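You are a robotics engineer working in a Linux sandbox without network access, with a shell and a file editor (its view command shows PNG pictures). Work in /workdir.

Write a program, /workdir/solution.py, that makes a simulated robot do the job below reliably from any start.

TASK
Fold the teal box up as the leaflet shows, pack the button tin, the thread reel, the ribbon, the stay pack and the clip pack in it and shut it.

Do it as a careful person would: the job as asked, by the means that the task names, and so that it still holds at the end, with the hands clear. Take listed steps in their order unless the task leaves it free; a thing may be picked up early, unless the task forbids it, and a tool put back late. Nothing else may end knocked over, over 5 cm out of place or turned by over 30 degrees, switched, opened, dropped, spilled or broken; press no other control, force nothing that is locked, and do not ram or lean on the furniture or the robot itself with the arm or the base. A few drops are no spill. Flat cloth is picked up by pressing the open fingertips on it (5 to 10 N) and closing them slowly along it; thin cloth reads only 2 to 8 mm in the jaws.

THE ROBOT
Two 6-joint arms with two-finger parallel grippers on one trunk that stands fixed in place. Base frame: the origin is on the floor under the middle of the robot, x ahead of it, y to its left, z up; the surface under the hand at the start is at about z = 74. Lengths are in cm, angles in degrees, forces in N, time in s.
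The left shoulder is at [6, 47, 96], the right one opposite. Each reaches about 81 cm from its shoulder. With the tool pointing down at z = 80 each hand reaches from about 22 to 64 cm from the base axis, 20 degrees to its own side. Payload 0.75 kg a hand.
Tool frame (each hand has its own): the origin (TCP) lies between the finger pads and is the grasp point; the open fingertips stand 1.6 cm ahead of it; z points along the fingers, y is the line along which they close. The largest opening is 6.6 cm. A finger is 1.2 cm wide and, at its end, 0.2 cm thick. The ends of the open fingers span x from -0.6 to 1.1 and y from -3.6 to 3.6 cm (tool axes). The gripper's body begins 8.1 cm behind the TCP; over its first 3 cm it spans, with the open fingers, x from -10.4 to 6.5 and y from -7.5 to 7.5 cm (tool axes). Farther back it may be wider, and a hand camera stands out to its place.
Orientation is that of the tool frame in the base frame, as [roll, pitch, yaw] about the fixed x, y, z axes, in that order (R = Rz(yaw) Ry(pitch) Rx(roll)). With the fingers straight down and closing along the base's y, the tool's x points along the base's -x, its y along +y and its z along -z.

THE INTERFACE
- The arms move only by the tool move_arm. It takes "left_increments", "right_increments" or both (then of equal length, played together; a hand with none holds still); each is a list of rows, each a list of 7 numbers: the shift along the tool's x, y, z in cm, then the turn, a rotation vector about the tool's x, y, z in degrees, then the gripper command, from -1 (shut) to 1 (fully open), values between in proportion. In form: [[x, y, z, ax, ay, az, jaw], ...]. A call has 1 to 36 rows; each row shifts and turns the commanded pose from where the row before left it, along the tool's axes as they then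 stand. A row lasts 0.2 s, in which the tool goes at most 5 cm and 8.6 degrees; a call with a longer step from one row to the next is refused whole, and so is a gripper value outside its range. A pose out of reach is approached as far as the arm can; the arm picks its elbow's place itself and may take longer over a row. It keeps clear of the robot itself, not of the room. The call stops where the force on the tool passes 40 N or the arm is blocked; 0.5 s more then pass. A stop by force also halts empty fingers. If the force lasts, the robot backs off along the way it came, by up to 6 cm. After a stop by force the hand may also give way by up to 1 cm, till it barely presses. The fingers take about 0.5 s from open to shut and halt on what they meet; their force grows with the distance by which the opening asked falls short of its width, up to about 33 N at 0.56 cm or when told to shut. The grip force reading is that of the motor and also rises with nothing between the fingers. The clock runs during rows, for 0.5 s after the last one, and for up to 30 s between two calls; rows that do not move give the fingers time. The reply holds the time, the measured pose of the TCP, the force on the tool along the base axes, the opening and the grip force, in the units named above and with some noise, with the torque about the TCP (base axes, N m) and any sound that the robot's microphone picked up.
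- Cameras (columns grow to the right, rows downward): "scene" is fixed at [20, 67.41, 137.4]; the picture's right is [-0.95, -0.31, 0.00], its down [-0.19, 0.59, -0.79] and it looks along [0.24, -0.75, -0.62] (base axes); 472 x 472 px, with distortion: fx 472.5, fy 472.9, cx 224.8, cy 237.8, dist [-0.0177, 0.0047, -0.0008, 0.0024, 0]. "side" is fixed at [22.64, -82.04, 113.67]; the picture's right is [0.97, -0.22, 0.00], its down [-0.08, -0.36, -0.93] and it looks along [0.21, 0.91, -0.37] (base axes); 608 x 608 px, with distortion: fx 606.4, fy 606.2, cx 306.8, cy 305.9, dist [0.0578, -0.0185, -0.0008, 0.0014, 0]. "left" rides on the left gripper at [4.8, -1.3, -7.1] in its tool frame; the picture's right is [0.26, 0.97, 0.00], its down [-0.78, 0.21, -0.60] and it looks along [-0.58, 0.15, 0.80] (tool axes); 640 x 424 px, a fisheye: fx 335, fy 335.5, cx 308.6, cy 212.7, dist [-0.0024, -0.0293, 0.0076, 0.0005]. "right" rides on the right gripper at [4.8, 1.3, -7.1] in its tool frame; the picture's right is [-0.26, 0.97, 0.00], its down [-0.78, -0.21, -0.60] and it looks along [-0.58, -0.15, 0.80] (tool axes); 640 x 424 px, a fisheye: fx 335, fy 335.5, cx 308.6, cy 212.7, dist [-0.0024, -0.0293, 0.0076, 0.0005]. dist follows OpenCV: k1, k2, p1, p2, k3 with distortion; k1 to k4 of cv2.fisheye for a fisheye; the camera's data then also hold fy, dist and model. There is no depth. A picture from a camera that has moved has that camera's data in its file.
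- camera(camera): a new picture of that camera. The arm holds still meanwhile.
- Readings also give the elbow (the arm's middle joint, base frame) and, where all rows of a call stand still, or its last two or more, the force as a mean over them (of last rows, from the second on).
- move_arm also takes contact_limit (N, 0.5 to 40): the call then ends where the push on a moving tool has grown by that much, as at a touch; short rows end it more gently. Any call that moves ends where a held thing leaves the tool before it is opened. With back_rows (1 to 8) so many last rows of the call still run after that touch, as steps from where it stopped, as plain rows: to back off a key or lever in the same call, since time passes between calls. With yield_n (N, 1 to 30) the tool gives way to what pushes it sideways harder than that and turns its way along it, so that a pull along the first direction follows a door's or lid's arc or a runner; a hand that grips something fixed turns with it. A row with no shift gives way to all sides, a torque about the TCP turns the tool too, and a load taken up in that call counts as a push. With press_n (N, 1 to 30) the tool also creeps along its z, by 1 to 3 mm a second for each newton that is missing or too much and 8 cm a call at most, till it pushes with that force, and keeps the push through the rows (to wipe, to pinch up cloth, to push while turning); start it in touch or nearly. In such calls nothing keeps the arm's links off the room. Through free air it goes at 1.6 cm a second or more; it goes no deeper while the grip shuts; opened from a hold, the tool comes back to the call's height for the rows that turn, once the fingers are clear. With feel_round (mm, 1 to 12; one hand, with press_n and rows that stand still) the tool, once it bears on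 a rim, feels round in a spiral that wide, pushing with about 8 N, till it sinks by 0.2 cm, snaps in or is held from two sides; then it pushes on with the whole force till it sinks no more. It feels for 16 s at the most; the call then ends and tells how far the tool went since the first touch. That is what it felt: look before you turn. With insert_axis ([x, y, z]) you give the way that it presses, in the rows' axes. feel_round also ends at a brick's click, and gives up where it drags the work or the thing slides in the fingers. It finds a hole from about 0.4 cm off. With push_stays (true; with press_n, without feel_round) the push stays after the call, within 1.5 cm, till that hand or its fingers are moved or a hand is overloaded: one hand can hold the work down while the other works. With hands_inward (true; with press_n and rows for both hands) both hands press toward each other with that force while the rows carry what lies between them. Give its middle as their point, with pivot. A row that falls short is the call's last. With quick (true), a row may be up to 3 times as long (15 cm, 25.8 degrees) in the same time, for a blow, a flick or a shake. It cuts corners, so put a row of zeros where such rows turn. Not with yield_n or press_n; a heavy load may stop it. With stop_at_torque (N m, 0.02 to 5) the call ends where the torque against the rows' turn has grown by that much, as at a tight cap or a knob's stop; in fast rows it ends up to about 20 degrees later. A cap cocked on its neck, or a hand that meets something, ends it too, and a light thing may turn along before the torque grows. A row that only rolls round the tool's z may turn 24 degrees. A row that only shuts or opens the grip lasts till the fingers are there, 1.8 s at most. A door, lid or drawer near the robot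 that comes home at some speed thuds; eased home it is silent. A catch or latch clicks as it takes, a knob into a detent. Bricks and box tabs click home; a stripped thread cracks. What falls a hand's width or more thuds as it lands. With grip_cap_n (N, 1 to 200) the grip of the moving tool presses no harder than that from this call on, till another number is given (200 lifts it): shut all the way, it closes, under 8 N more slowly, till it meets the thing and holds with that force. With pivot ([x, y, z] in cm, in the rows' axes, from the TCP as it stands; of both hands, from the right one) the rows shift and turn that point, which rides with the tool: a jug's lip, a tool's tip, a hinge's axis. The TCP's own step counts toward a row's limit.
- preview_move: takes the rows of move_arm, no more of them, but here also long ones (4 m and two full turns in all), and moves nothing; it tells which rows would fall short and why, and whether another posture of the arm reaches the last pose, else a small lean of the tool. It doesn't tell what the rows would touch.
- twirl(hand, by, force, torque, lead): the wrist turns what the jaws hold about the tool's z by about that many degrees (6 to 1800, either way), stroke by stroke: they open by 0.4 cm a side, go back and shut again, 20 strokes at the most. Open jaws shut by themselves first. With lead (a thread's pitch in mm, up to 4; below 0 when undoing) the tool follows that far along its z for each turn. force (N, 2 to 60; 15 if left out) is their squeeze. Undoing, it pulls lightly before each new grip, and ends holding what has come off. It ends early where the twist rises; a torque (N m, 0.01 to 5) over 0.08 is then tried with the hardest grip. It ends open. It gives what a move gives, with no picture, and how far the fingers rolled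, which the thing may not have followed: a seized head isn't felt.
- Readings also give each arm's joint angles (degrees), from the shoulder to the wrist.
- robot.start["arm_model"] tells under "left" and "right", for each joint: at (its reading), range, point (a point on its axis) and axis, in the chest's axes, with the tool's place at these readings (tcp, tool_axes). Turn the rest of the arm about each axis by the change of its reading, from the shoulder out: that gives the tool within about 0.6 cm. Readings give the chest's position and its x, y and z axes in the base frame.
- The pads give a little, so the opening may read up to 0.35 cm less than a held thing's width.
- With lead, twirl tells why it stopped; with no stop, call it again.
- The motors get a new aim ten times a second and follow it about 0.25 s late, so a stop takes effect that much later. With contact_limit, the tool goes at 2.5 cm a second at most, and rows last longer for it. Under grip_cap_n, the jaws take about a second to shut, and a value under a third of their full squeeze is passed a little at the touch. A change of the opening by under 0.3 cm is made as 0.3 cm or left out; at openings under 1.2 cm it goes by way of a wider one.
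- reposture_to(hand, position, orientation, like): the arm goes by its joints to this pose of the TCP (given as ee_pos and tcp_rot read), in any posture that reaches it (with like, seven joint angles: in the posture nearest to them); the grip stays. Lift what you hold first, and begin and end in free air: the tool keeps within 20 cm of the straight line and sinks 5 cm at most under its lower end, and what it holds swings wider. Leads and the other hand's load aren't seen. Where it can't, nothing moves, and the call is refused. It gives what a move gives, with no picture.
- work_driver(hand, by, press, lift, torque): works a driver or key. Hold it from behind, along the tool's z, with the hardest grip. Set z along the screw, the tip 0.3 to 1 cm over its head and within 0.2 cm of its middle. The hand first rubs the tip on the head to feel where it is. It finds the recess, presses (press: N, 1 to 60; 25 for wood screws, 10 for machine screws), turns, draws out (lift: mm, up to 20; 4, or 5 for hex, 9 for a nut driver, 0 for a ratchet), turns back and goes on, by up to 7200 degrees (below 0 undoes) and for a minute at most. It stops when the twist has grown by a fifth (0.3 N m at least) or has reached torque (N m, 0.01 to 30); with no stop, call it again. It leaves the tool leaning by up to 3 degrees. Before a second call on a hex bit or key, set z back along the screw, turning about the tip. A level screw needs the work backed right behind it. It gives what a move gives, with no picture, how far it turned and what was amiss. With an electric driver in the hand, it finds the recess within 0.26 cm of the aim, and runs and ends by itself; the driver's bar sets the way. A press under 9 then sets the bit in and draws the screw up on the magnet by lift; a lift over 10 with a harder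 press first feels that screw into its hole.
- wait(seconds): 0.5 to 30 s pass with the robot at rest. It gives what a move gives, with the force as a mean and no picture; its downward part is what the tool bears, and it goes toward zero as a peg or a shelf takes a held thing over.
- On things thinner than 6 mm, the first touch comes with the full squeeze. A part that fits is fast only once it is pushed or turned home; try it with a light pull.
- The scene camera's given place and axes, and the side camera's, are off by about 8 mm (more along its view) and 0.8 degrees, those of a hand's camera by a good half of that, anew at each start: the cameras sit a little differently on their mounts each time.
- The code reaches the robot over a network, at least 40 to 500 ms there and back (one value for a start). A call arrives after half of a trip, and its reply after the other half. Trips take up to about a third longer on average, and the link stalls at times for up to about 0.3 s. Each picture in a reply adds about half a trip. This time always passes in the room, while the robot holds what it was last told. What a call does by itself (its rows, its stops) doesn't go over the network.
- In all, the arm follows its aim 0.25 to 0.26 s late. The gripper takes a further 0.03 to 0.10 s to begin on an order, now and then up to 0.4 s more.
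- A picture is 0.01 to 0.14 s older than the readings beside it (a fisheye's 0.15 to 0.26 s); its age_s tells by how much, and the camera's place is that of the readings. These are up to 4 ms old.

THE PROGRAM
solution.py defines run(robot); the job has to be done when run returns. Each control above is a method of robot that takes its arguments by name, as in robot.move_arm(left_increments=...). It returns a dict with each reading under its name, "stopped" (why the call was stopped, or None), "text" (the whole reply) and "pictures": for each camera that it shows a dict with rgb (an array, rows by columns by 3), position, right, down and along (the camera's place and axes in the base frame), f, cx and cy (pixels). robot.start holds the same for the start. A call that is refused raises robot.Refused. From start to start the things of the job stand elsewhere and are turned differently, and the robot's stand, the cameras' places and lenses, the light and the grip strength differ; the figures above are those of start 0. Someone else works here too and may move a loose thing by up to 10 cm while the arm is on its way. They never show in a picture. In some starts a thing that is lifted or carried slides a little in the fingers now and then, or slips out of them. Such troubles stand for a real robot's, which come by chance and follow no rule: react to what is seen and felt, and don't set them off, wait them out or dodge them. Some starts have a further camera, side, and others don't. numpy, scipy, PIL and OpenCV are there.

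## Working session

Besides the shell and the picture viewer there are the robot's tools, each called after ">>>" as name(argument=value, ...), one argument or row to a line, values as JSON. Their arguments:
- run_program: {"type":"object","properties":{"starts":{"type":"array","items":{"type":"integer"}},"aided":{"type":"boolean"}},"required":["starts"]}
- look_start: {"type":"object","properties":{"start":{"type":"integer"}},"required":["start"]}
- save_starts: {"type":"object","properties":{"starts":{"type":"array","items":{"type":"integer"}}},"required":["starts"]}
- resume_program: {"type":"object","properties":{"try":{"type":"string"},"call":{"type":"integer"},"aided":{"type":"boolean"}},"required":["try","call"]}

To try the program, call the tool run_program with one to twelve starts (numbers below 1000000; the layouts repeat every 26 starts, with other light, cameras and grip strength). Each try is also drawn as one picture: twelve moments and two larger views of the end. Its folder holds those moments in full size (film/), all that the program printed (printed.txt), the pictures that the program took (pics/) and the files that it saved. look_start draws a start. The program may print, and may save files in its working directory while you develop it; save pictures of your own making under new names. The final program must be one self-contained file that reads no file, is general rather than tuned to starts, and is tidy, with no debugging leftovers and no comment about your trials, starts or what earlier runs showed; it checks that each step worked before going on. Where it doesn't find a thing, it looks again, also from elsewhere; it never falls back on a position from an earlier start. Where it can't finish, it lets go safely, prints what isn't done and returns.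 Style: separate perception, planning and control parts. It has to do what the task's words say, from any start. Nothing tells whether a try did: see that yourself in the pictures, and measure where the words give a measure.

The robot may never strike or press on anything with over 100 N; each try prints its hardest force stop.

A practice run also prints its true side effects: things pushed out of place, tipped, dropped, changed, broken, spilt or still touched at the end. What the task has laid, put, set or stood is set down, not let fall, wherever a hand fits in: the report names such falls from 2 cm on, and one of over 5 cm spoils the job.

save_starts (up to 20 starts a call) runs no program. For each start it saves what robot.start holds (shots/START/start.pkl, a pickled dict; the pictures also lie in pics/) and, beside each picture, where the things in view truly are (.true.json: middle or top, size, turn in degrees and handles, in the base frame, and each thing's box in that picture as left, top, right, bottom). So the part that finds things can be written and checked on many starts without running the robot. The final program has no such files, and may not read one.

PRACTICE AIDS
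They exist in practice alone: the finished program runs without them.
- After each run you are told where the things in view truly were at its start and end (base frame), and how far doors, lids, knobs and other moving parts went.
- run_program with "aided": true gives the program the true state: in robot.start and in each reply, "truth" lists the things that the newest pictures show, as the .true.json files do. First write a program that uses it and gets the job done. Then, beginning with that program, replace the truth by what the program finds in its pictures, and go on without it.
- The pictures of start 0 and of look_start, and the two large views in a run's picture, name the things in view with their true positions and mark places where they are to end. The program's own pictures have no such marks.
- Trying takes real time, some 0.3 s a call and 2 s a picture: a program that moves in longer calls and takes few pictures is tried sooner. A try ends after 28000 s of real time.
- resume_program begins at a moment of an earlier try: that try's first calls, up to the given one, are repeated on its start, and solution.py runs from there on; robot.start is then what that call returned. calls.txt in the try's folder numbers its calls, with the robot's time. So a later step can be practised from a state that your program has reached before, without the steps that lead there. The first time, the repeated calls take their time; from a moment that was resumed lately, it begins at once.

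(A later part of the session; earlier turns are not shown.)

```bash
cd /workdir; wc -l src/*.py; cat mkd.sh; grep -n "def tucking" -A60 src/p4_plan.py
```

```text
    81 src/a_geom.py
    21 src/dev_ctl.py
    93 src/dev_flat.py
   345 src/dev_fold.py
    46 src/dev_kin.py
   107 src/dev_lid.py
   280 src/dev_rig.py
   130 src/hook.py
   104 src/p0_head.py
   168 src/p1_model.py
   309 src/p2_see.py
    66 src/p3_items.py
   387 src/p4_plan.py
   196 src/p5_ctl.py
   455 src/p6_job.py
  2788 total
#!/bin/bash
# ./mkd.sh STOP [run step] : dev build; prints the call to resume from
cd /workdir
cat src/p[0-9]*.py src/hook.py > solution.py
echo "STOP = ${1:-99}; MOST = ${M:-2}; SKIP = (${SKIP})" >> solution.py
if [ -n "$2" ]; then
python3 - "$2" "$3" >> solution.py <<'P'
import sys,pickle,glob
d=glob.glob('runs/%s*'%sys.argv[1])[0]
st=pickle.load(open(d+'/states.pkl','rb'))[int(sys.argv[2])]
print('RESUME = (%r, %d)'%(pickle.dumps(st),int(sys.argv[2])))
print('resume',d[5:],'call',st['calls'],file=sys.stderr)
P
else echo "RESUME = None" >> solution.py; fi
[ -n "$X" ] && cat $X >> solution.py
python3 -m py_compile solution.py
331:    def tucking(self):
332-        """The front fingertip bends the flap in, leads it behind the front wall and makes way as the lid sinks."""
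333-        keys = [(70, 3.4, 2.2, 0, 0), (70, 1.3, 2.3, 0, 0), (71, 0, 2.3, 2.2, 0), (72, -1, 2.3, 3.2, 0),
334-                (72, -1, 2.3, 3.2, 1), (78, -0.9, 2.3, 3, 3), (81, -0.3, 1.5, 2.2, 4), (83.5, 0.9, 0.9, 0, 4),
335-                (83.5, 3.5, 0.9, 0, 4), (87, 3.5, 0.9, 0, 4), (90.5, 3.5, 0.9, 0, 1)]
336-        return [self.tuck(*key) for key in keys[:1] + through(keys, (0.9, 0.22, 0.18, 1, 1))]
337-
338-
339-class Grasp(NamedTuple):
340-    """Holds a trim, standing on the point foot, by its sides."""
341-    trim: Trim
342-    foot: np.ndarray
343-    azimuth: float
344-    tilt: float
345-
346-    def pose(self, back=0):
347-        return tip_at(tool(self.azimuth, self.tilt), self.foot + 0.48 * self.trim.height * UP) @ pose(None, -back * UP)
348-
349-    def aloft(self):
350-        """The pose at which the trim clears the box's walls."""
351-        return raised(self.pose(), TABLE + 6.2 - self.foot[2])
352-
353-    def opening(self):
354-        return min(self.trim.width + 2, OPEN)
355-
356-    def in_slot(self, box):
357-        x, y, azimuth = self.trim.slot
358-        return self._replace(foot=apply(box.T, (x, y, CARD)), azimuth=azimuth + bearing(box.T[:2, 0]))
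359-
360-    def before(self, box):
361-        """The pose in front of the box from which the trim goes straight to its slot."""
362-        return shifted(self.in_slot(box).aloft(), -(12 + self.trim.slot[1]) * box.T[:3, 1])
363-
364-    def releasing(self, width):
365-        return [Step(self.pose(), width + 0.9)] * 4 + line([self.pose(), self.pose(7)], 1)
366-
367-
368-def clearance(T, opening, points):
369-    """How far the points stay from the fingers and the gripper's body."""
370-    x, y, z = apply(inv(T), points).T
371-    back = TIP - z
372-    fingers = np.max([TIP_EDGE[0] - 0.345 * back - x, x - TIP_EDGE[2] - 0.207 * back,
373-                      np.abs(y) - opening / 2 - 0.21 - 0.47 * back, -back], axis=0)
374-    return np.minimum(fingers, np.max([-10.4 - x, x - 6.5, np.abs(y) - 7.5, 8 - back], axis=0)).min()
375-
376-
377-def best_grasp(trim, T, box, kin, obstacles):
378-    """The grasp at which the arm is at ease, here and in the box, and the hand has room."""
379-    def merit(grasp):
380-        slot = grasp.in_slot(box).pose()
381-        way = line([grasp.pose(8), grasp.pose(), grasp.aloft(), grasp.before(box), slot], 9, 25)
382-        room = clearance(grasp.pose(), grasp.opening(), obstacles), clearance(slot, trim.width + 0.9, box.brim())
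383-        return (min(kin.ease([step.T for step in way]), 12) + np.minimum(room, 1) @ [12, 5]
384-                + 0.02 * (grasp.tilt - abs(grasp.azimuth - 70)))
385-
386-    azimuths = np.arange(-50, 131, 15) if trim.round else bearing(T[:2, 0]) + np.array([-180, 0, 180])
387-    return max((Grasp(trim, T[:3, 3], azimuth, tilt) for azimuth in azimuths for tilt in (4, 12, 20, 28)), key=merit)
```

```bash
cd /workdir; cat src/p6_job.py
```

```text
# ---------------------------------------------------------------- the job

ATTEMPTS = 8


def any_angle(names, low, high):
    return [dict.fromkeys(names, angle) for angle in np.arange(low, high + 1, 4.0)]


def any_front(most_wall, most_bend):
    return [{"front wall": wall, "wall top": min(0.4 * bend, 85), "inner wall": 0.6 * bend}
            for wall, bend in grid(np.arange(0, most_wall + 1, 4.0), np.arange(0, most_bend + 1, 9.0))]


def any_lid(walls, lids):
    return [{"back wall": wall, "lid": lid}
            for wall, lid in grid(np.arange(walls[0], walls[1] + 1, 6.0), np.arange(lids[0], lids[1] + 1, 2.5))]


def astray(box, place):
    """How far the box is from the place, in multiples of what doesn't matter."""
    gap = inv(place) @ box.T
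    return max(np.linalg.norm(gap[:2, 3]) / 1.5, abs(bearing(gap[:2, 0])) / 4)


class Job:
    """The steps of the job; each looks first, does what is still missing and looks again."""

    def __init__(self, robot):
        self.rig = Rig(robot)
        self.left, self.right = self.rig.arms
        self.rest = {self.left: pose(tool(-50, 25), (28, 30, 96)), self.right: pose(tool(50, 25), (30, -20, 96))}
        self.box = None
        self.doubts = []        # sets of angles at which the present step may leave its creases
        self.place = None       # where the present step needs the box
        self.holder = None
        self.trims = {}         # where each trim was seen last

    def steps(self):
        return ([("find the flat box", None, self.survey)]
                + [(f"fold up the {side} side", SIDE_PLACE, self.fold_panel, side + " side") for side in SIDES]
                + [(f"fold in the {ear} ear", place, self.fold_ear, ear + " ear")
                   for ear, place in (("right back", SIDE_PLACE), ("left back", SIDE_PLACE),
                                      ("left front", EAR_PLACE), ("right front", FRONT_PLACE))]
                + [("raise the front wall", FRONT_PLACE, self.raise_front),
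                   ("roll in the inner wall and lock it", None, self.roll_front)]
                + [(f"fold in the lid's {name}", place, self.fold_panel, name)
                   for name, place in (("flap", LID_PLACE), ("right wing", LID_PLACE), ("left wing", WING_PLACE))]
                + [("raise the back wall", LID_PLACE, self.raise_back)]
                + [(f"pack the {name}", LID_PLACE, self.pack, name) for name in TRIMS]
                + [("check the contents", None, self.check_contents), ("shut the lid", None, self.shut)])

    def attempt(self, place, step, *arguments):
        self.doubts = []
        for attempt in range(ATTEMPTS):
            try:
                self.place = None
                if attempt:
                    self.overview()
                if place is not None:
                    self.bring(place, 1 if attempt else 1.5)
                return step(*arguments)
            except Setback as why:
                print(f"Setback: {why}")
        raise Unfinished(f"{ATTEMPTS} attempts came to nothing")

    # Seeing the box

    def survey(self):
        """Find the flat box, and from it how each arm's readings are off."""
        box = Box(planar(44, 2, TABLE, 0))
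        search_widely(self.rig.fixed_views() + [arm.view() for arm in self.rig.arms], box, 18, 48)
        sightings = []
        for arm in self.rig.arms:
            s = HANDS[arm.hand]
            for azimuth, tilt, roll, x, y, z in ((50, 25, 0, -9, 5, 16), (25, 30, -60, -10, 2, 13),
                                                 (85, 35, 60, -2, 7, 12)):
                arm.fly(pose(tool(-s * azimuth, tilt, -s * roll), box.T[:3, 3] + (x, s * y, z)), OPEN)
                sightings.append((arm, arm.joints() - arm.offsets, arm.view()))
            arm.fly(self.rest[arm])
        box, offsets, counts = calibrate(sightings, box)
        if min(counts) < 40:
            raise Setback("the pictures of the flat box don't agree")
        self.box = box
        for arm in self.rig.arms:
            arm.goal, arm.offsets = arm.goal + offsets[arm.hand] - arm.offsets, offsets[arm.hand]

    def recognise(self, views, box, doubts):
        """Take over the first estimate of the box that fits one of the views well."""
        for reach in (2, 5):
            for view in views:
                seen, found, missed = track(view, box, doubts, reach)
                if found > max(35, 2.3 * missed):
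                    self.box = seen
                    return True
        return False

    def look(self, *arms, doubts=()):
        if not any(self.recognise([arm.view()], self.box, doubts) for arm in arms):
            raise Setback("the box doesn't look as expected")
        if self.place is not None and astray(self.box, self.place) > 3:
            raise Setback("the box has left its place")

    def look_from(self, arm, lookout, doubts=()):
        """Look from the pose that the lookout gives for the box, and again if the box was elsewhere."""
        for _ in range(3):
            T = lookout(self.box)
            arm.fly(T, OPEN)
            self.look(arm, doubts=doubts)
            if np.linalg.norm(lookout(self.box)[:3, 3] - T[:3, 3]) < 3:
                return
        raise Setback("the box keeps moving")

    def withdraw(self):
        """Let go of the box, put back what is in the hand and stand back."""
        self.holder = None
        self.rig.back_off()
        if self.right.load:
            self.right.sync()
            self.set_down(self.right.load)
        self.rig.fly(self.rest, OPEN)

    def overview(self):
        """Stand back and search the table for the box."""
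        self.withdraw()
        if self.box:
            views, box = [arm.view() for arm in self.rig.arms], Box(self.box.T, self.box.angles)
            if not self.recognise(views, box, self.doubts):
                search_widely(views + self.rig.fixed_views(), box, 13.5, 38.4)
                if not self.recognise(views, box, self.doubts):
                    raise Setback("the box isn't to be seen")

    # Moving and holding the box

    def bring(self, place, leeway):
        if astray(self.box, place) > leeway:
            (self.drag if self.box.angles["inner wall"] > 80 else self.slide)(place)
        self.place = place

    def drag(self, place):
        """Take the box to the place by its locked front wall."""
        arm, goal = self.right, Front(Box(place)).astride(3, -10)
        self.stand_by(self.left)
        self.let_go()
        front = self.see_front()
        arm.come(front.astride(8, -10), front.astride(3, -10), opening=3.5)
        arm.play([Step(arm.aim(), 0)] * 6, grip_cap_n=14)
        arm.play(line([arm.aim(), goal], 0.6, 1.5) + [Step(goal)] * 2 + [Step(goal, 3)] * 3 + line([goal, raised(goal, 6)]))
        self.box = Box(place, self.box.angles)

    def slide(self, place):
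        """Slide the box to the place under the fingertips of both hands."""
        self.let_go()
        holds = {self.left: ((0, 20, 2 * CARD), tool(-75, 25)), self.right: ((0, -10, 2 * CARD), tool(60, 30))}

        def above(z):
            return {arm: tip_at(R, apply(self.box.T, point) + z * UP, 2) for arm, (point, R) in holds.items()}

        for slides in range(4):
            self.rig.fly(above(12), OPEN)
            self.look(*holds)
            if astray(self.box, place) < 1 + 0.3 * slides:
                return
            self.rig.play({arm: line([arm.aim(), above(9)[arm], T], 1.5, opening=0) for arm, T in above(0.8).items()})
            for arm in holds:
                arm.learn()
            self.rig.play({arm: [Step(above(0.4)[arm])] + sliding(self.box, place, *holds[arm]) for arm in holds})
            self.box = Box(place, self.box.angles)
            self.rig.play({arm: arm.lifting(7) for arm in holds})
        raise Setback("the box doesn't follow the hands")

    def hold(self, arm, point, azimuth, tilt, force):
        """Keep the box from sliding by pressing on a point of it."""
        if self.holder is not arm:
            self.let_go()
            T = pressing(self.box, point, azimuth, tilt)
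            arm.fly(raised(T, 7), 0)
            arm.press(T, force)
            self.holder = arm

    def let_go(self):
        if self.holder:
            self.holder.play(self.holder.lifting(8))
            self.holder = None

    def stand_by(self, arm):
        if self.holder is arm:
            self.let_go()
        if np.linalg.norm(arm.aim() - self.rest[arm]) > 1:
            arm.fly(self.rest[arm])

    # Folding

    def fold_panel(self, name):
        """Bend an edge panel stroke by stroke till it keeps the wanted angle."""
        arm, other = (self.right, self.left) if name == "inner wall" else (self.left, self.right)
        fold, ears = FOLDS[name], carried(name)[1:]
        top, best, fruitless = fold.top, -np.inf, 0
        self.doubts = [any_angle([name], 0, 104)] + [any_angle(ears, -32, 0)] * bool(ears)
        self.stand_by(other)
        for _ in range(12):
            self.look_from(arm, lambda box: Section(box, *fold[:3]).grip(*fold.lookout), self.doubts)
            angle = self.box.angles[name]
            if angle >= fold.rest:
                return
            best, fruitless = max(angle, best), (fruitless + 1) * (angle < best + 2)
            standing = angle > 0.43 * fold.top
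            pinch = Pinch(self.box, fold, angle, 4.5 if standing else 3.2)
            arm.come(pinch.above(7), pinch.above(0.9), step=1.5)
            if standing:
                over, back = pinch.bending(top)
                arm.play(pinch.pinning() + over, grip_cap_n=200)
                self.rig.call("wait", seconds=2.5)
                arm.play(back)
                top = min(top + 5, fold.top + 15)
            else:
                arm.play(pinch.pinning())
                arm.play(pinch.closing(), grip_cap_n=pinch.squeeze() * (1, 1.2, 0.8)[fruitless % 3])
                arm.play(pinch.rising(min(top, 146 if angle > 8 else 55), arm.width()))
        raise Setback(f"the {name} doesn't stay up")

    def fold_ear(self, name):
        """Twist an ear well past square, so that it keeps a right angle."""
        self.doubts = [any_angle([name], -32, 104)]
        if "back" in name:
            arm = self.left
            self.hold(self.right, (0, -15, 2 * CARD), 55, 40, 14)
        else:
            arm = self.right
            self.hold(self.left, (0, 17, 2 * CARD), -50, 30, 14)
        for top in (157, 163, 168, None):
            self.look_from(arm, lambda box: Twist(box, name, arm.kin, 160).lookout(), self.doubts)
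            if self.box.angles[name] >= 79:
                return
            if top:
                twist = Twist(self.box, name, arm.kin, top)
                arm.fly(twist.above(8), 4)
                arm.come(twist.above(2.5))
                arm.play(twist.closing(), grip_cap_n=200)
                arm.play(twist.bending())
                self.box.angles[name] = 84
        raise Setback(f"the {name} doesn't stay in")

    def see_front(self, doubts=()):
        self.look_from(self.right, lambda box: Front(box).grip(-3, 15, -10), doubts)
        return Front(self.box)

    def raise_front(self):
        for _ in range(4):
            if self.box.angles["front wall"] < 10 and Front(self.box).bend < 9:
                self.fold_panel("inner wall")
            self.doubts = [any_front(72, 72)]
            self.stand_by(self.left)
            front = self.see_front(self.doubts)
            if front.wall >= 25:
                return
            self.right.fly(front.before_raising(6))
            self.hold(self.left, (0, 0.5, 2 * CARD), -90, 42, 20)
            self.right.come(front.before_raising(0.8))
            self.right.play(front.raising())
            self.box.angles["front wall"], self.place = 45, None
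        raise Setback("the front wall doesn't stay up")

    def roll_front(self):
        arm = self.right
        if self.box.angles["front wall"] < 25:
            self.raise_front()
        self.hold(self.left, (0, 15, 2 * CARD), -70, 30, 20)
        front = self.see_front(self.doubts)
        self.doubts, steps = [any_front(92, 180)], front.rolling()
        arm.fly(shifted(steps[0].T, front.vector(-2, 5)))
        arm.come(steps[0].T)
        arm.play(steps + front.sinking(), grip_cap_n=200)
        if apply(inv(self.box.T) @ arm.pose(), (0, 0, TIP))[2] > 2.2:
            raise Setback("the inner wall doesn't go over")
        for widest in (1.1, 1.2, 1.4):
            arm.play(front.clamping())
            if 0.5 < arm.width() < widest:
                break
        else:
            raise Setback("the inner wall doesn't lie against the front wall")
        arm.play(front.seating())
        top = self.box.T @ tip_at(tool(90, 10), (0, -7.15, 4.9))
        arm.fly(raised(top, 3), 0)
        arm.press(top, 12)
        for force in (17, 22):
            if self.rig.clicks < 2:
                arm.play([Step(top, force=-force * UP)] * 2)
        arm.play(arm.lifting(6))
        if not self.rig.clicks:
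            raise Setback("the tabs didn't click")
        self.doubts = []
        self.box.angles.update({"front wall": 89.5, "wall top": 83, "inner wall": 96.5})
        for side in SIDES:
            self.box.angles.update({side + " side": 88.5, side + " front ear": 89.5})
        self.see_front()

    def raise_back(self, spot=(0, -1.5)):
        """The left hand lifts the lid and the back wall while the right one holds a free spot of the floor down."""
        arm = self.left
        self.stand_by(arm)
        self.see_front()
        self.hold(self.right, (*spot, 2 * CARD), 90, 25, 18)
        self.doubts = [any_lid((0, 72), (0, 35))]
        for _ in range(4):
            self.look_from(arm, lambda box: Back(box).lookout(), self.doubts)
            back = Back(self.box)
            if back.is_raised():
                return self.let_go()
            self.box.angles.update({"back wall": 27, "lid": 3})
            arm.fly(back.on_flap(0, 7), 3.5)
            arm.come(back.on_flap(0))
            arm.play([Step(arm.aim(), 0)] * 3, grip_cap_n=200)
            arm.play(back.lifting())
        raise Setback("the back wall doesn't stay up")

    # Packing

    def spot(self, point, azimuth, distance):
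        """The trims that show round a point of the table; glare and what the fingers hide change with the azimuth."""
        middle = (*point, TABLE + 0.4)
        for tilt in range(2, 30, 6):
            T = pose(tool(azimuth, tilt), middle) @ pose(None, (3, 0, -distance))
            if self.right.kin.ease([T]) > 10:
                self.right.fly(T, OPEN)
                found = find_trims(self.right.view(), middle, 0.9 * distance)
                self.trims.update(found)
                return found
        return {}

    def seek(self, name):
        """The pose of a trim, looked for where it was seen last, then all over the table."""
        near = [(self.trims[name][:2, 3], azimuth, 15) for azimuth in (75, 15, 120) if name in self.trims]
        for lookout in near + [((x, y), azimuth, 21) for x, y, azimuth in SWEEP]:
            if name in self.spot(*lookout):
                return self.trims[name]
        raise Setback(f"the {name} isn't to be seen")

    def rim_of(self, name):
        return apply(self.trims[name], TRIMS[name].rim()[0])

    def is_packed(self, name):
        self.seek(name)
        return self.box.holds(self.rim_of(name))

    def pick_up(self, name):
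        arm, trim, T = self.right, TRIMS[name], self.seek(name)
        obstacles = np.concatenate([self.box.brim()] + [self.rim_of(other) for other in self.trims if other != name])
        grasp = best_grasp(trim, T, self.box, arm.kin, obstacles)
        arm.fly(grasp.pose(8), grasp.opening())
        arm.come(grasp.pose(5))
        arm.come(grasp.pose(), step=0.8)
        arm.play([Step(grasp.pose(), 0)] * 8, grip_cap_n=7)
        if not arm.grips(trim):
            raise Setback(f"the {name} isn't between the fingers")
        arm.load = grasp
        arm.move(grasp.aloft(), step=1)

    def set_down(self, grasp):
        arm = self.right
        arm.come(grasp.aloft())
        arm.move(raised(grasp.pose(), 1), step=1)
        arm.move(grasp.pose(), step=0.3)
        arm.load = None
        arm.play(grasp.releasing(arm.width()))

    def pack(self, name):
        """Take a trim from wherever it is to its slot; the other hand's camera watches that the box stays put."""
        self.stand_by(self.left)
        self.look_from(self.right, lambda box: box.T @ tip_at(tool(90, 8), (0, -4.5, 15)))
        self.pick_up(name)
        box, load = self.box, self.right.load
        self.right.come(load.before(box), step=2)
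        self.look(self.left)
        if astray(self.box, box.T) > 1.2:
            raise Setback("the box has been moved")
        self.box, slot = box, load.in_slot(box)
        self.set_down(slot)
        self.trims[name] = pose(None, slot.foot)
        if not self.is_packed(name):
            raise Setback(f"the {name} doesn't lie in the box")

    def check_contents(self):
        seen = self.spot(self.box.T[:2, 3], 90, 17)
        for name in TRIMS:
            if not (self.box.holds(self.rim_of(name)) if name in seen else self.is_packed(name)):
                self.pack(name)

    # Shutting

    def lower_lid(self):
        """The left hand pushes the back wall square and the lid over, and stays there; the right holds the box."""
        left, right = self.left, self.right
        self.see_front()
        self.hold(right, (0, -7.35, 4.78), 95, 55, 16)
        wall, lid = self.box.angles["back wall"], self.box.angles["lid"]
        self.look_from(left, lambda box: Back(box).lookout(), [any_lid((wall - 18, wall + 18), (lid - 15, lid + 15))])
        back = Back(self.box)
        start, *steps = back.standing_up()
        left.fly(raised(start.T, 12), start.opening)
        left.come(start.T, step=2)
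        self.box.angles.update({"back wall": 50, "lid": 39})
        left.play(steps)
        left.push_to(back.straddle(38, 0.3, 2.8))
        left.bias[0] = 0
        left.play([Step(left.aim())] * 2)
        T = right.pose()
        right.play([Step(T)] + [Step(raised(T, 0.6))] * 3 + line([raised(T, 0.6), shifted(T, back.vector(-7, 2))]))
        self.holder = None

    def tuck_flap(self):
        left, right = self.left, self.right
        self.box.angles.update({"back wall": 90, "lid": 62})
        self.see_front([any_lid((90, 90), (45, 95))])
        back = Back(self.box)
        start, *steps = back.tucking()
        right.come(raised(start.T, 6), raised(start.T, 3))
        right.move(start.T, step=0.4, opening=start.opening)
        brace = [Step(left.aim(), force=step.force * [-1, -1, 0], contact=(0, -OPEN / 2, TIP)) for step in steps]
        self.rig.play({right: steps, left: brace}, grip_cap_n=200)
        self.box.angles.update({"back wall": 88, "lid": 92})
        left.bias *= 0
        left.move(shifted(left.pose(), back.vector(3, 4)))
        right.play(right.lifting(6))

    def shut(self):
        if self.box.is_shut():
            return
        self.bring(LID_PLACE, 2)
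        if not Back(self.box).is_raised():
            self.raise_back((0, 2.6))
        self.doubts = [any_lid((0, 90), (0, 95))]
        self.lower_lid()
        self.tuck_flap()
        self.overview()
        if not self.box.is_shut():
            raise Setback("the lid doesn't stay shut")


def run(robot):
    job = Job(robot)
    steps = job.steps()
    for done, (_, *step) in enumerate(steps):
        try:
            job.attempt(*step)
        except Unfinished as why:
            print(f"Not done ({why}):", "; ".join(what for what, *_ in steps[done:]))
            break
    for _ in range(3):
        try:
            return job.withdraw()
        except Setback as why:
            print(f"Setback: {why}")
```

```bash
cd /workdir; cat src/p4_plan.py | sed -n 1,338p
```

```text
# ---------------------------------------------------------------- planning

class Step(NamedTuple):
    """One row of a move: the true tool pose, the opening, and the force to exert at a point of the tool."""
    T: np.ndarray
    opening: float = None
    force: tuple = (0, 0, 0)
    contact: tuple = (TIP_EDGE[1], 0, TIP)


class Fold(NamedTuple):
    """Where an edge panel is pinched, the angle that it has to keep, how far it is bent for that, and its lookout."""
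    point: tuple
    inward: tuple
    turn: int
    length: float
    rest: float
    top: float
    lookout: tuple = (6, 8, 22)


FOLDS = {"left side": Fold((-9.65, 4), (1, 0), 1, 4.51, 84, 155),
         "right side": Fold((9.65, 5), (-1, 0), -1, 4.51, 84, 155),
         "inner wall": Fold((0, -12.5), (0, 1), 1, 4.55, 10, 48, (9, 11, 0)),
         "flap": Fold((0, 26.5), (0, -1), -1, 3.47, 48, 108, (9, 11, 0)),
         "left wing": Fold((-9.2, 20), (1, 0), 1, 3.65, 87, 158),
         "right wing": Fold((9.2, 20), (-1, 0), -1, 3.65, 87, 158)}

# Places for the box at which the hands reach its sides, its nearest ear, its front, its lid and its nearer wing.
SIDE_PLACE, EAR_PLACE, FRONT_PLACE, LID_PLACE, WING_PLACE = (
    planar(x, y, TABLE, yaw) for x, y, yaw in ((42, 17, 0), (42, 3.5, 6), (36.8, 2.4, -20), (39.5, 2.5, 0), (41, 2.5, 0)))

# Points of the table to look down on in search of a trim, each with the hand's azimuth.
SWEEP = ((45, -32, 75), (44, -22, 50), (37, -31, 0), (54, -30, 15), (45, -42, 40), (41, -10, 75), (40, 2, 90),
         (45, -32, 125), (31, -14, 30), (54, -10, 30), (45, -30, -30))


def tool(azimuth, tilt, roll=0):
    """A tool tilted from straight down toward the azimuth; with no roll its camera is underneath."""
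    return rot([0, 0, azimuth]) @ rot([0, 180 - tilt, 0]) @ rot([0, 0, roll])


def tip_at(R, point, edge=1, y=0):
    """The tool pose that has a point of a fingertip's edge at the given point."""
    return pose(R, np.asarray(point, float) - R @ [TIP_EDGE[edge], y, TIP])


def line(poses, step=1.5, turn=6.0, **fields):
    """Steps along straight lines from the first pose through the others."""
    steps = []
    for A, B in zip(poses, poses[1:]):
        shift, vector = B[:3, 3] - A[:3, 3], rotvec(A[:3, :3].T @ B[:3, :3])
        count = int(max(np.linalg.norm(shift) / step, np.linalg.norm(vector) / turn) - 1e-3) + 1
        steps += [Step(pose(A[:3, :3] @ rot(vector * k), A[:3, 3] + shift * k), **fields)
                  for k in np.arange(1, count + 1) / count]
    return steps


def swing(kin, A, B, opening=None):
    """Steps from one pose to another by an even turn of the joints, with no dip on the way."""
    start, end = kin.inverse(A), kin.inverse(B)
    for count in range(1, 200):
        shares = np.arange(count + 1) / count
        poses = [kin.forward(start + (end - start) * k) for k in shares]
        poses = [raised(T, max(0, np.interp(k, (0, 1), (A[2, 3], B[2, 3])) - T[2, 3])) for T, k in zip(poses, shares)]
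        if len(line(poses, 3.5, 7.5)) == count:
            break
    return [Step(T, opening) for T in poses[1:]]


def pressing(box, point, azimuth, tilt):
    """The pose at which the shut fingertips rest on a point of the box."""
    return box.T @ tip_at(tool(azimuth, tilt), point, 2)


def sliding(box, place, point, R, force=10):
    """Steps that press on a point of the box and take it along to where it lies at the new place."""
    turn = bearing((place @ inv(box.T))[:2, 0])
    shift = place[:3, 3] - box.T[:3, 3]
    shares = np.linspace(0, 1, int((np.linalg.norm(shift) + 0.35 * abs(turn)) / 0.8) + 3)
    tips = np.array([apply(box.T @ planar(0, 0, 0, turn * k), point) + shift * k for k in shares])
    return [Step(tip_at(R, tip, 2), force=force * (0.4 * move / (np.linalg.norm(move) + 0.02) - UP))
            for tip, move in zip(tips[[0, *range(len(tips))]], np.diff(tips, axis=0, prepend=tips[[0, 0]]))]


class Section:
    """A crease on the table seen end-on: u runs across it and z up, and the jaws close in that plane."""

    def __init__(self, box, point, inward, turn=1):
        u = np.array([*inward, 0.0])
        self.T, self.turn = box.T @ pose(np.column_stack([u, np.cross(UP, u), UP]), (*point, 0)), turn

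    def grip(self, u, z, tilt, width=OPEN, finger=1):
        """The pose with the inner (1) or outer (-1) fingertip at (u, z), pointing outward by the tilt."""
        R = rot([0, tilt, 0]) @ [[0, self.turn, 0], [self.turn, 0, 0], [0, 0, -1]]
        return self.T @ tip_at(R, (u, 0, z), y=finger * self.turn * width / 2)

    def vector(self, u, z):
        return self.T[:3, :3] @ [u, 0, z]


class Pinch(Section):
    """Folds an edge panel with one hand: the inner fingertip pins the card while the outer one lifts the panel."""
    LEAN = -2.5

    def __init__(self, box, fold, angle, farthest=3.2):
        super().__init__(box, fold.point, fold.inward, fold.turn)
        self.length, self.angle = fold.length, angle
        self.pin = min(farthest, OPEN - 0.55 - fold.length * cos(angle))

    def face(self, angle, r):
        """From the pinning fingertip to the panel's outer face, r from the crease."""
        return np.stack([-r * cos(angle) - CARD * sin(angle) - self.pin, r * sin(angle) - CARD * (1 + cos(angle))], -1)

    def touch(self, tilt, angle):
        """The opening at which the outer finger meets the panel, and how far up that finger its edge lies."""
        points = self.face(angle, np.linspace(0, self.length, 91)) - [0, 0.2 * sin(tilt)]
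        up = points @ heading(90 - tilt)
        return (points @ heading(180 - tilt) - 0.092 * up)[up >= min(0, up.max())].max(), up[-1]

    def step(self, tilt, width, angle=90, opening=None, share=1, braced=False):
        """A low panel needs a hard squeeze, and with it a heavy pin that is braced inward."""
        brace = np.interp(angle, (15, 45), (6, 0)) * (braced and self.angle < 25)
        return Step(self.grip(self.pin, 2 * CARD + 0.2 * sin(max(tilt, 0)), tilt, width), opening or width,
                    self.vector(brace, -share * np.interp(angle, (22, 42), (27, 19))),
                    (TIP_EDGE[1], self.turn * width / 2, TIP))

    def squeeze(self):
        return np.interp(self.angle, (3, 25), (18, 9))

    def above(self, z):
        return self.grip(self.pin, z, self.LEAN)

    def pinning(self):
        return [Step(self.above(0.6))] + [self.step(self.LEAN, OPEN, self.angle, share=k) for k in (0, 0.5, 1)]

    def closing(self):
        width = self.touch(self.LEAN, self.angle)[0]
        widths = np.linspace(OPEN, width - 0.15, 3 + int(OPEN - width))[1:]
        return [self.step(self.LEAN, w, self.angle, width - 1, braced=w < width) for w in widths]

    def course(self, top, most_tilt):
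        """Tilt, opening and angle along a stroke: the edge rides on the pad, then slides up it."""
        seat, course = self.touch(self.LEAN, self.angle)[1], [(self.LEAN - 1.2, OPEN, self.angle)]
        for angle in np.linspace(self.angle, top, int((top - self.angle) / 4) + 2)[1:]:
            edge = self.face(angle, self.length)
            tilt = bearing(edge * [-1, 1]) - np.degrees(np.arcsin(np.clip(seat / np.linalg.norm(edge), -1, 1)))
            tilt = max(tilt, course[-1][0] + 1.2)
            if tilt > most_tilt and angle - most_tilt < 58:
                break
            tilt = min(tilt, most_tilt)
            course.append((tilt, self.touch(tilt, angle)[0], angle))
        return course[1:]

    def rising(self, top, width):
        """One stroke toward the angle top, from the opening at which the fingers met the panel."""
        course = self.course(top, 33)
        if not course or course[-1][2] < top:
            course = self.course(top, 43)
        misfit = np.clip(width - self.touch(self.LEAN, self.angle)[0], -0.6, 0.2) * np.linspace(1, 0, len(course))
        steps = [self.step(t, w + d, a, max(1.3, w + d - 1), braced=True) for (t, w, a), d in zip(course, misfit)]
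        return steps + steps[-1:] * (10 if course[-1][2] > 120 else 2) + self.releasing(*course[-1][:2])

    def bending(self, top):
        """The outer fingertip presses the standing panel over to the angle top; gives the ways there and back."""
        course = []
        for angle in np.arange(top, 69, -5)[::-1]:
            tip = self.face(angle, 0.68 * self.length * np.interp(angle, (70, 110), (0.2, 1))) - [0, 0.1]
            course.append((bearing(tip * [-1, 1]), np.linalg.norm(tip)))
        over, back = [*np.linspace((self.LEAN, OPEN), course[0], 6)[1:-1], *course], course[-3:-10:-2]
        return [self.step(*c) for c in over], [self.step(*c) for c in back] + self.releasing(*back[-1])

    def releasing(self, tilt, width):
        steps = [self.step(tilt, w) for w in np.linspace(width + 0.3, OPEN, int((OPEN - width) / 0.7) + 2)]
        steps += [self.step(tilt, OPEN, share=0)]
        return steps + line([steps[-1].T, raised(steps[-1].T, 0.5), raised(steps[-1].T, 6)])


class Twist:
    """Bends an ear about its upright crease, held by its faces from above."""

    def __init__(self, box, name, kin, top):
        self.box, self.angle = box, box.angles[name]
        self.corner = np.sign(PANELS[name][1])
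        self.lean = 3.3 * cos(box.angles[PANELS[name][0]])

        def merit(option):
            ease = kin.ease([self.grip(angle, turn=option[1]) for angle in np.linspace(-15, option[0], 7)])
            return option[0] + 5 * min(ease, 0) + 0.01 * ease

        self.top, self.turn = max(((t, turn) for t in range(top - 15, top + 1, 3) for turn in (1, -1)), key=merit)

    def grip(self, angle, z=2.5, out=0.1, turn=None):
        along = np.array([-sin(angle), cos(angle), 0]) * [*self.corner, 0]
        x = along * (turn or self.turn)
        point = np.array([*self.corner * [9.65 + out, 7.32], z]) + 4.2 * along
        return self.box.T @ tip_at(np.column_stack([x, np.cross(x, UP), -UP]), point)

    def above(self, z):
        return self.grip(self.angle, z, self.lean)

    def lookout(self):
        inward = np.array([cos(self.angle), sin(self.angle), 0]) * [*-self.corner, 0]
        return shifted(self.above(12), self.box.T[:3, :3] @ inward * 3.5)

    def closing(self):
        return line([self.above(2.5), self.grip(self.angle)], 0.15, opening=0) + [Step(self.grip(self.angle))] * 2

    def bending(self):
        rest = 0.586 * self.top - 7.5
        angles = [*np.arange(self.top, self.angle, -7.5)[::-1], *[self.top] * 10, *np.arange(self.top, rest, -7.5)]
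        return ([Step(self.grip(a)) for a in angles] + [Step(self.grip(rest, z), 3) for z in (2.6, 2.7, 2.8)]
                + line([self.grip(rest, 2.8), self.grip(rest, 8)], 2))


class Front(Section):
    """Raises the front wall, rolls the inner wall over it and seats its tabs."""

    def __init__(self, box):
        super().__init__(box, (0, -7.66), (0, 1))
        self.wall, self.bend = box.angles["front wall"], box.angles["wall top"] + box.angles["inner wall"]

    def before_raising(self, z):
        return self.grip(-10.8, z, -34, finger=-1)

    def raising(self):
        """The outer finger slides under the inner wall and swings the front wall up by it."""
        steps = [Step(self.grip(u, 0.33, -34, finger=-1), OPEN) for u in (-10.4, -10, -9.6, -9.2, -8.7)]
        for angle in (*range(5, 101, 5), *[100] * 6, *range(90, 44, -10)):
            r, width = np.interp(angle, (0, 25, 60), (8.7, 7.7, 7.4)), np.interp(angle, (15, 50), (OPEN, 3))
            steps.append(Step(self.grip(*r * heading(180 - angle) + [0, CARD], -34, width, -1), width))
        return steps + line([steps[-1].T, self.grip(-10, 9, -34, 3, -1)])

    def on_inner(self, wall, bend, width, tilt, push, off=0.2):
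        """The inner fingertip on the inner wall, which is bent by so much from the front wall."""
        point = heading(180 - wall - np.array([0, 0.38 * bend, bend, bend - 90])) @ [4.51, 0.66, 3.2, off] + [0, CARD]
        force = push * self.vector(*heading(90 - wall - bend))
        return Step(self.grip(*point, tilt, width), width, force, (0, width / 2, TIP))

    def on_outer(self, wall, r, width, tilt, push=0):
        """The outer fingertip on the front wall, r from its crease."""
        point = heading(np.array([180, 270]) - wall) @ [r, CARD] + [0, CARD]
        return Step(self.grip(*point, tilt, width, -1), width, -push * UP, (0, width / 2, TIP))

    def rolling(self):
        """Steps that stand the front wall up between the jaws and turn the inner wall over its top."""
        wall, bend = self.wall, self.bend
        if bend > 70:
            keys = [(wall - 25, 3.4, OPEN, -25), (90, 3.7, OPEN, -25), (90, 3.7, 4.3, -25), (90, 2.6, 3.7, -15)]
            return [self.on_outer(*key) for key in through(keys, (5, 0.15, 0.6, 3))]
        keys = [(wall, bend, OPEN, -25, 0, 2.2), (wall, bend, OPEN, -25, 0, 0.2),
                (86, max(28, bend), OPEN, -25, 3.5, 0.2), (90, max(60, bend), 6.2, -25, 7, 0.2),
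                (90, 95, 5.1, -20, 8, 0.2), (90, 118, 3.8, -15, 9, 0.2)]
        return [self.on_inner(*key) for key in through(keys, (5, 7, 0.4, 3, 2, 0.7))]

    def sinking(self):
        """The outer finger backs the front wall while the inner one drags down the inner wall's face, to its edge."""
        keys = [(90, 2.6, 3.7, -15, 9), (90, 2.4, 3.3, 0, 9), (90, 1.2, 3.4, 0, 8), (90, 0.6, 3.4, 0, 6)]
        return [self.on_outer(*key) for key in through(keys, (1, 0.25, 0.2, 3.5, 3))]

    def clamping(self):
        """Shutting the jaws swings the inner wall upright; rocking them lifts its tabs, which would jam on the floor."""
        keys = [(3.4, 0.7, 0), (2.4, 0.7, 4), (1.6, 0.78, 1), (1, 0.85, -4), (1, 0.85, -5.5), (1, 0.85, -5.5)]
        return [Step(self.grip(w - CARD, z, tilt, w), w * (w > 1.5)) for w, z, tilt in through(keys, (0.3, 1, 1.5))]

    def astride(self, z, tilt=0):
        return self.grip(0.33, z, tilt, 0)

    def seating(self):
        """Rocking the hard grip draws the inner wall down along the front wall, its tabs into the slots."""
        return ([Step(self.astride(1.6, tilt), opening) for tilt, opening in
                 [(-2, 1.7), (-5, 1.7), *[(-5, 0)] * 3, *[(t, 0) for t in range(-3, 10, 2)], (9, 0), (9, 0),
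                  *[(3, 2.2)] * 3]] + line([self.astride(1.6, 3), self.astride(8)]))


class Back(Section):
    """Raises the back wall and the lid, and brings the lid down."""

    def __init__(self, box):
        super().__init__(box, (0, 7.66), (0, 1))
        self.wall, self.lid, self.flap = (box.angles[name] for name in ("back wall", "lid", "flap"))

    def is_raised(self):
        """Whether a finger fits under the lid's end."""
        return self.wall >= 12 and self.wall + self.lid >= 20

    def flap_point(self, wall, lid, flap, along):
        return heading(np.cumsum([wall, lid, flap])) @ [4.49, 14.35, along] + [0, CARD]

    def on_flap(self, bent, along=1.2):
        """The grip on the flap when the back wall has been bent by so much more, the lid by a quarter of that."""
        wall, lid = self.wall + bent, self.lid + bent / 4
        return self.grip(*self.flap_point(wall, lid, self.flap, along), max(90 - self.flap - wall - lid, -30), 0)

    def lifting(self):
        """Swing the lid upright by its flap; a light pull keeps it straight, so that the back wall's crease gives."""
        top = 0.8 * (81 - self.wall - self.lid)
        rest = 0.586 * (self.wall + top) - 10 - self.wall
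        bends = [*np.arange(top, 0, -3.5)[::-1], *[top] * 8]
        return ([Step(self.on_flap(b), force=self.vector(*4 * heading(self.wall + 1.2 * b))) for b in bends]
                + [Step(self.on_flap(b)) for b in np.arange(top, rest, -5)]
                + [Step(self.on_flap(rest, along), 4) for along in (1.3, 1.45, 1.6)]
                + line([self.on_flap(rest, 1.6), self.on_flap(rest, 8)]))

    def straddle(self, tilt, back=0.0, z=2.6):
        """One finger behind the back wall, the other on the lid."""
        return self.grip(CARD + back, z, tilt)

    def lookout(self):
        u, z = self.flap_point(self.wall, self.lid, self.flap, 0)
        return self.grip(u + 6, z + 11, 25)

    def standing_up(self):
        """The upper fingertip goes in under the lid's end and lifts it, till the lower one meets the back wall."""
        u, z = np.clip(self.flap_point(self.wall, self.lid, self.flap, 0) - [0, 1.5], (6, 4), (20, 8.7))
        width = min((z - 1.5) / sin(68), OPEN)
        keys = [(u + 5, z, width), (u - 2, z, width), (u - 4, 8.7, OPEN), (-0.3, 8.7, OPEN)]
        steps = [Step(self.grip(u, z, 68, w, -1), w) for u, z, w in keys[:1] + through(keys, (1.2, 1, 0.6))]
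        return steps + line([steps[-1].T, self.straddle(68)], 0.7)

    def tuck(self, lid, ahead, below, push, weight):
        """One fingertip on the lid, the other ahead of the flap's crease and below the lid's plane."""
        crease, along, out = self.flap_point(90, lid, 0, 0), heading(90 + lid), heading(lid)
        rear, front = crease - 2.4 * along + CARD * out, crease + ahead * along - below * out
        width = np.linalg.norm(rear - front)
        T = self.grip(*rear, -bearing(rear - front), width)
        return Step(T, width, self.vector(push, -weight), (0, -width / 2, TIP))

    def tucking(self):
        """The front fingertip bends the flap in, leads it behind the front wall and makes way as the lid sinks."""
        keys = [(70, 3.4, 2.2, 0, 0), (70, 1.3, 2.3, 0, 0), (71, 0, 2.3, 2.2, 0), (72, -1, 2.3, 3.2, 0),
                (72, -1, 2.3, 3.2, 1), (78, -0.9, 2.3, 3, 3), (81, -0.3, 1.5, 2.2, 4), (83.5, 0.9, 0.9, 0, 4),
                (83.5, 3.5, 0.9, 0, 4), (87, 3.5, 0.9, 0, 4), (90.5, 3.5, 0.9, 0, 1)]
        return [self.tuck(*key) for key in keys[:1] + through(keys, (0.9, 0.22, 0.18, 1, 1))]
```

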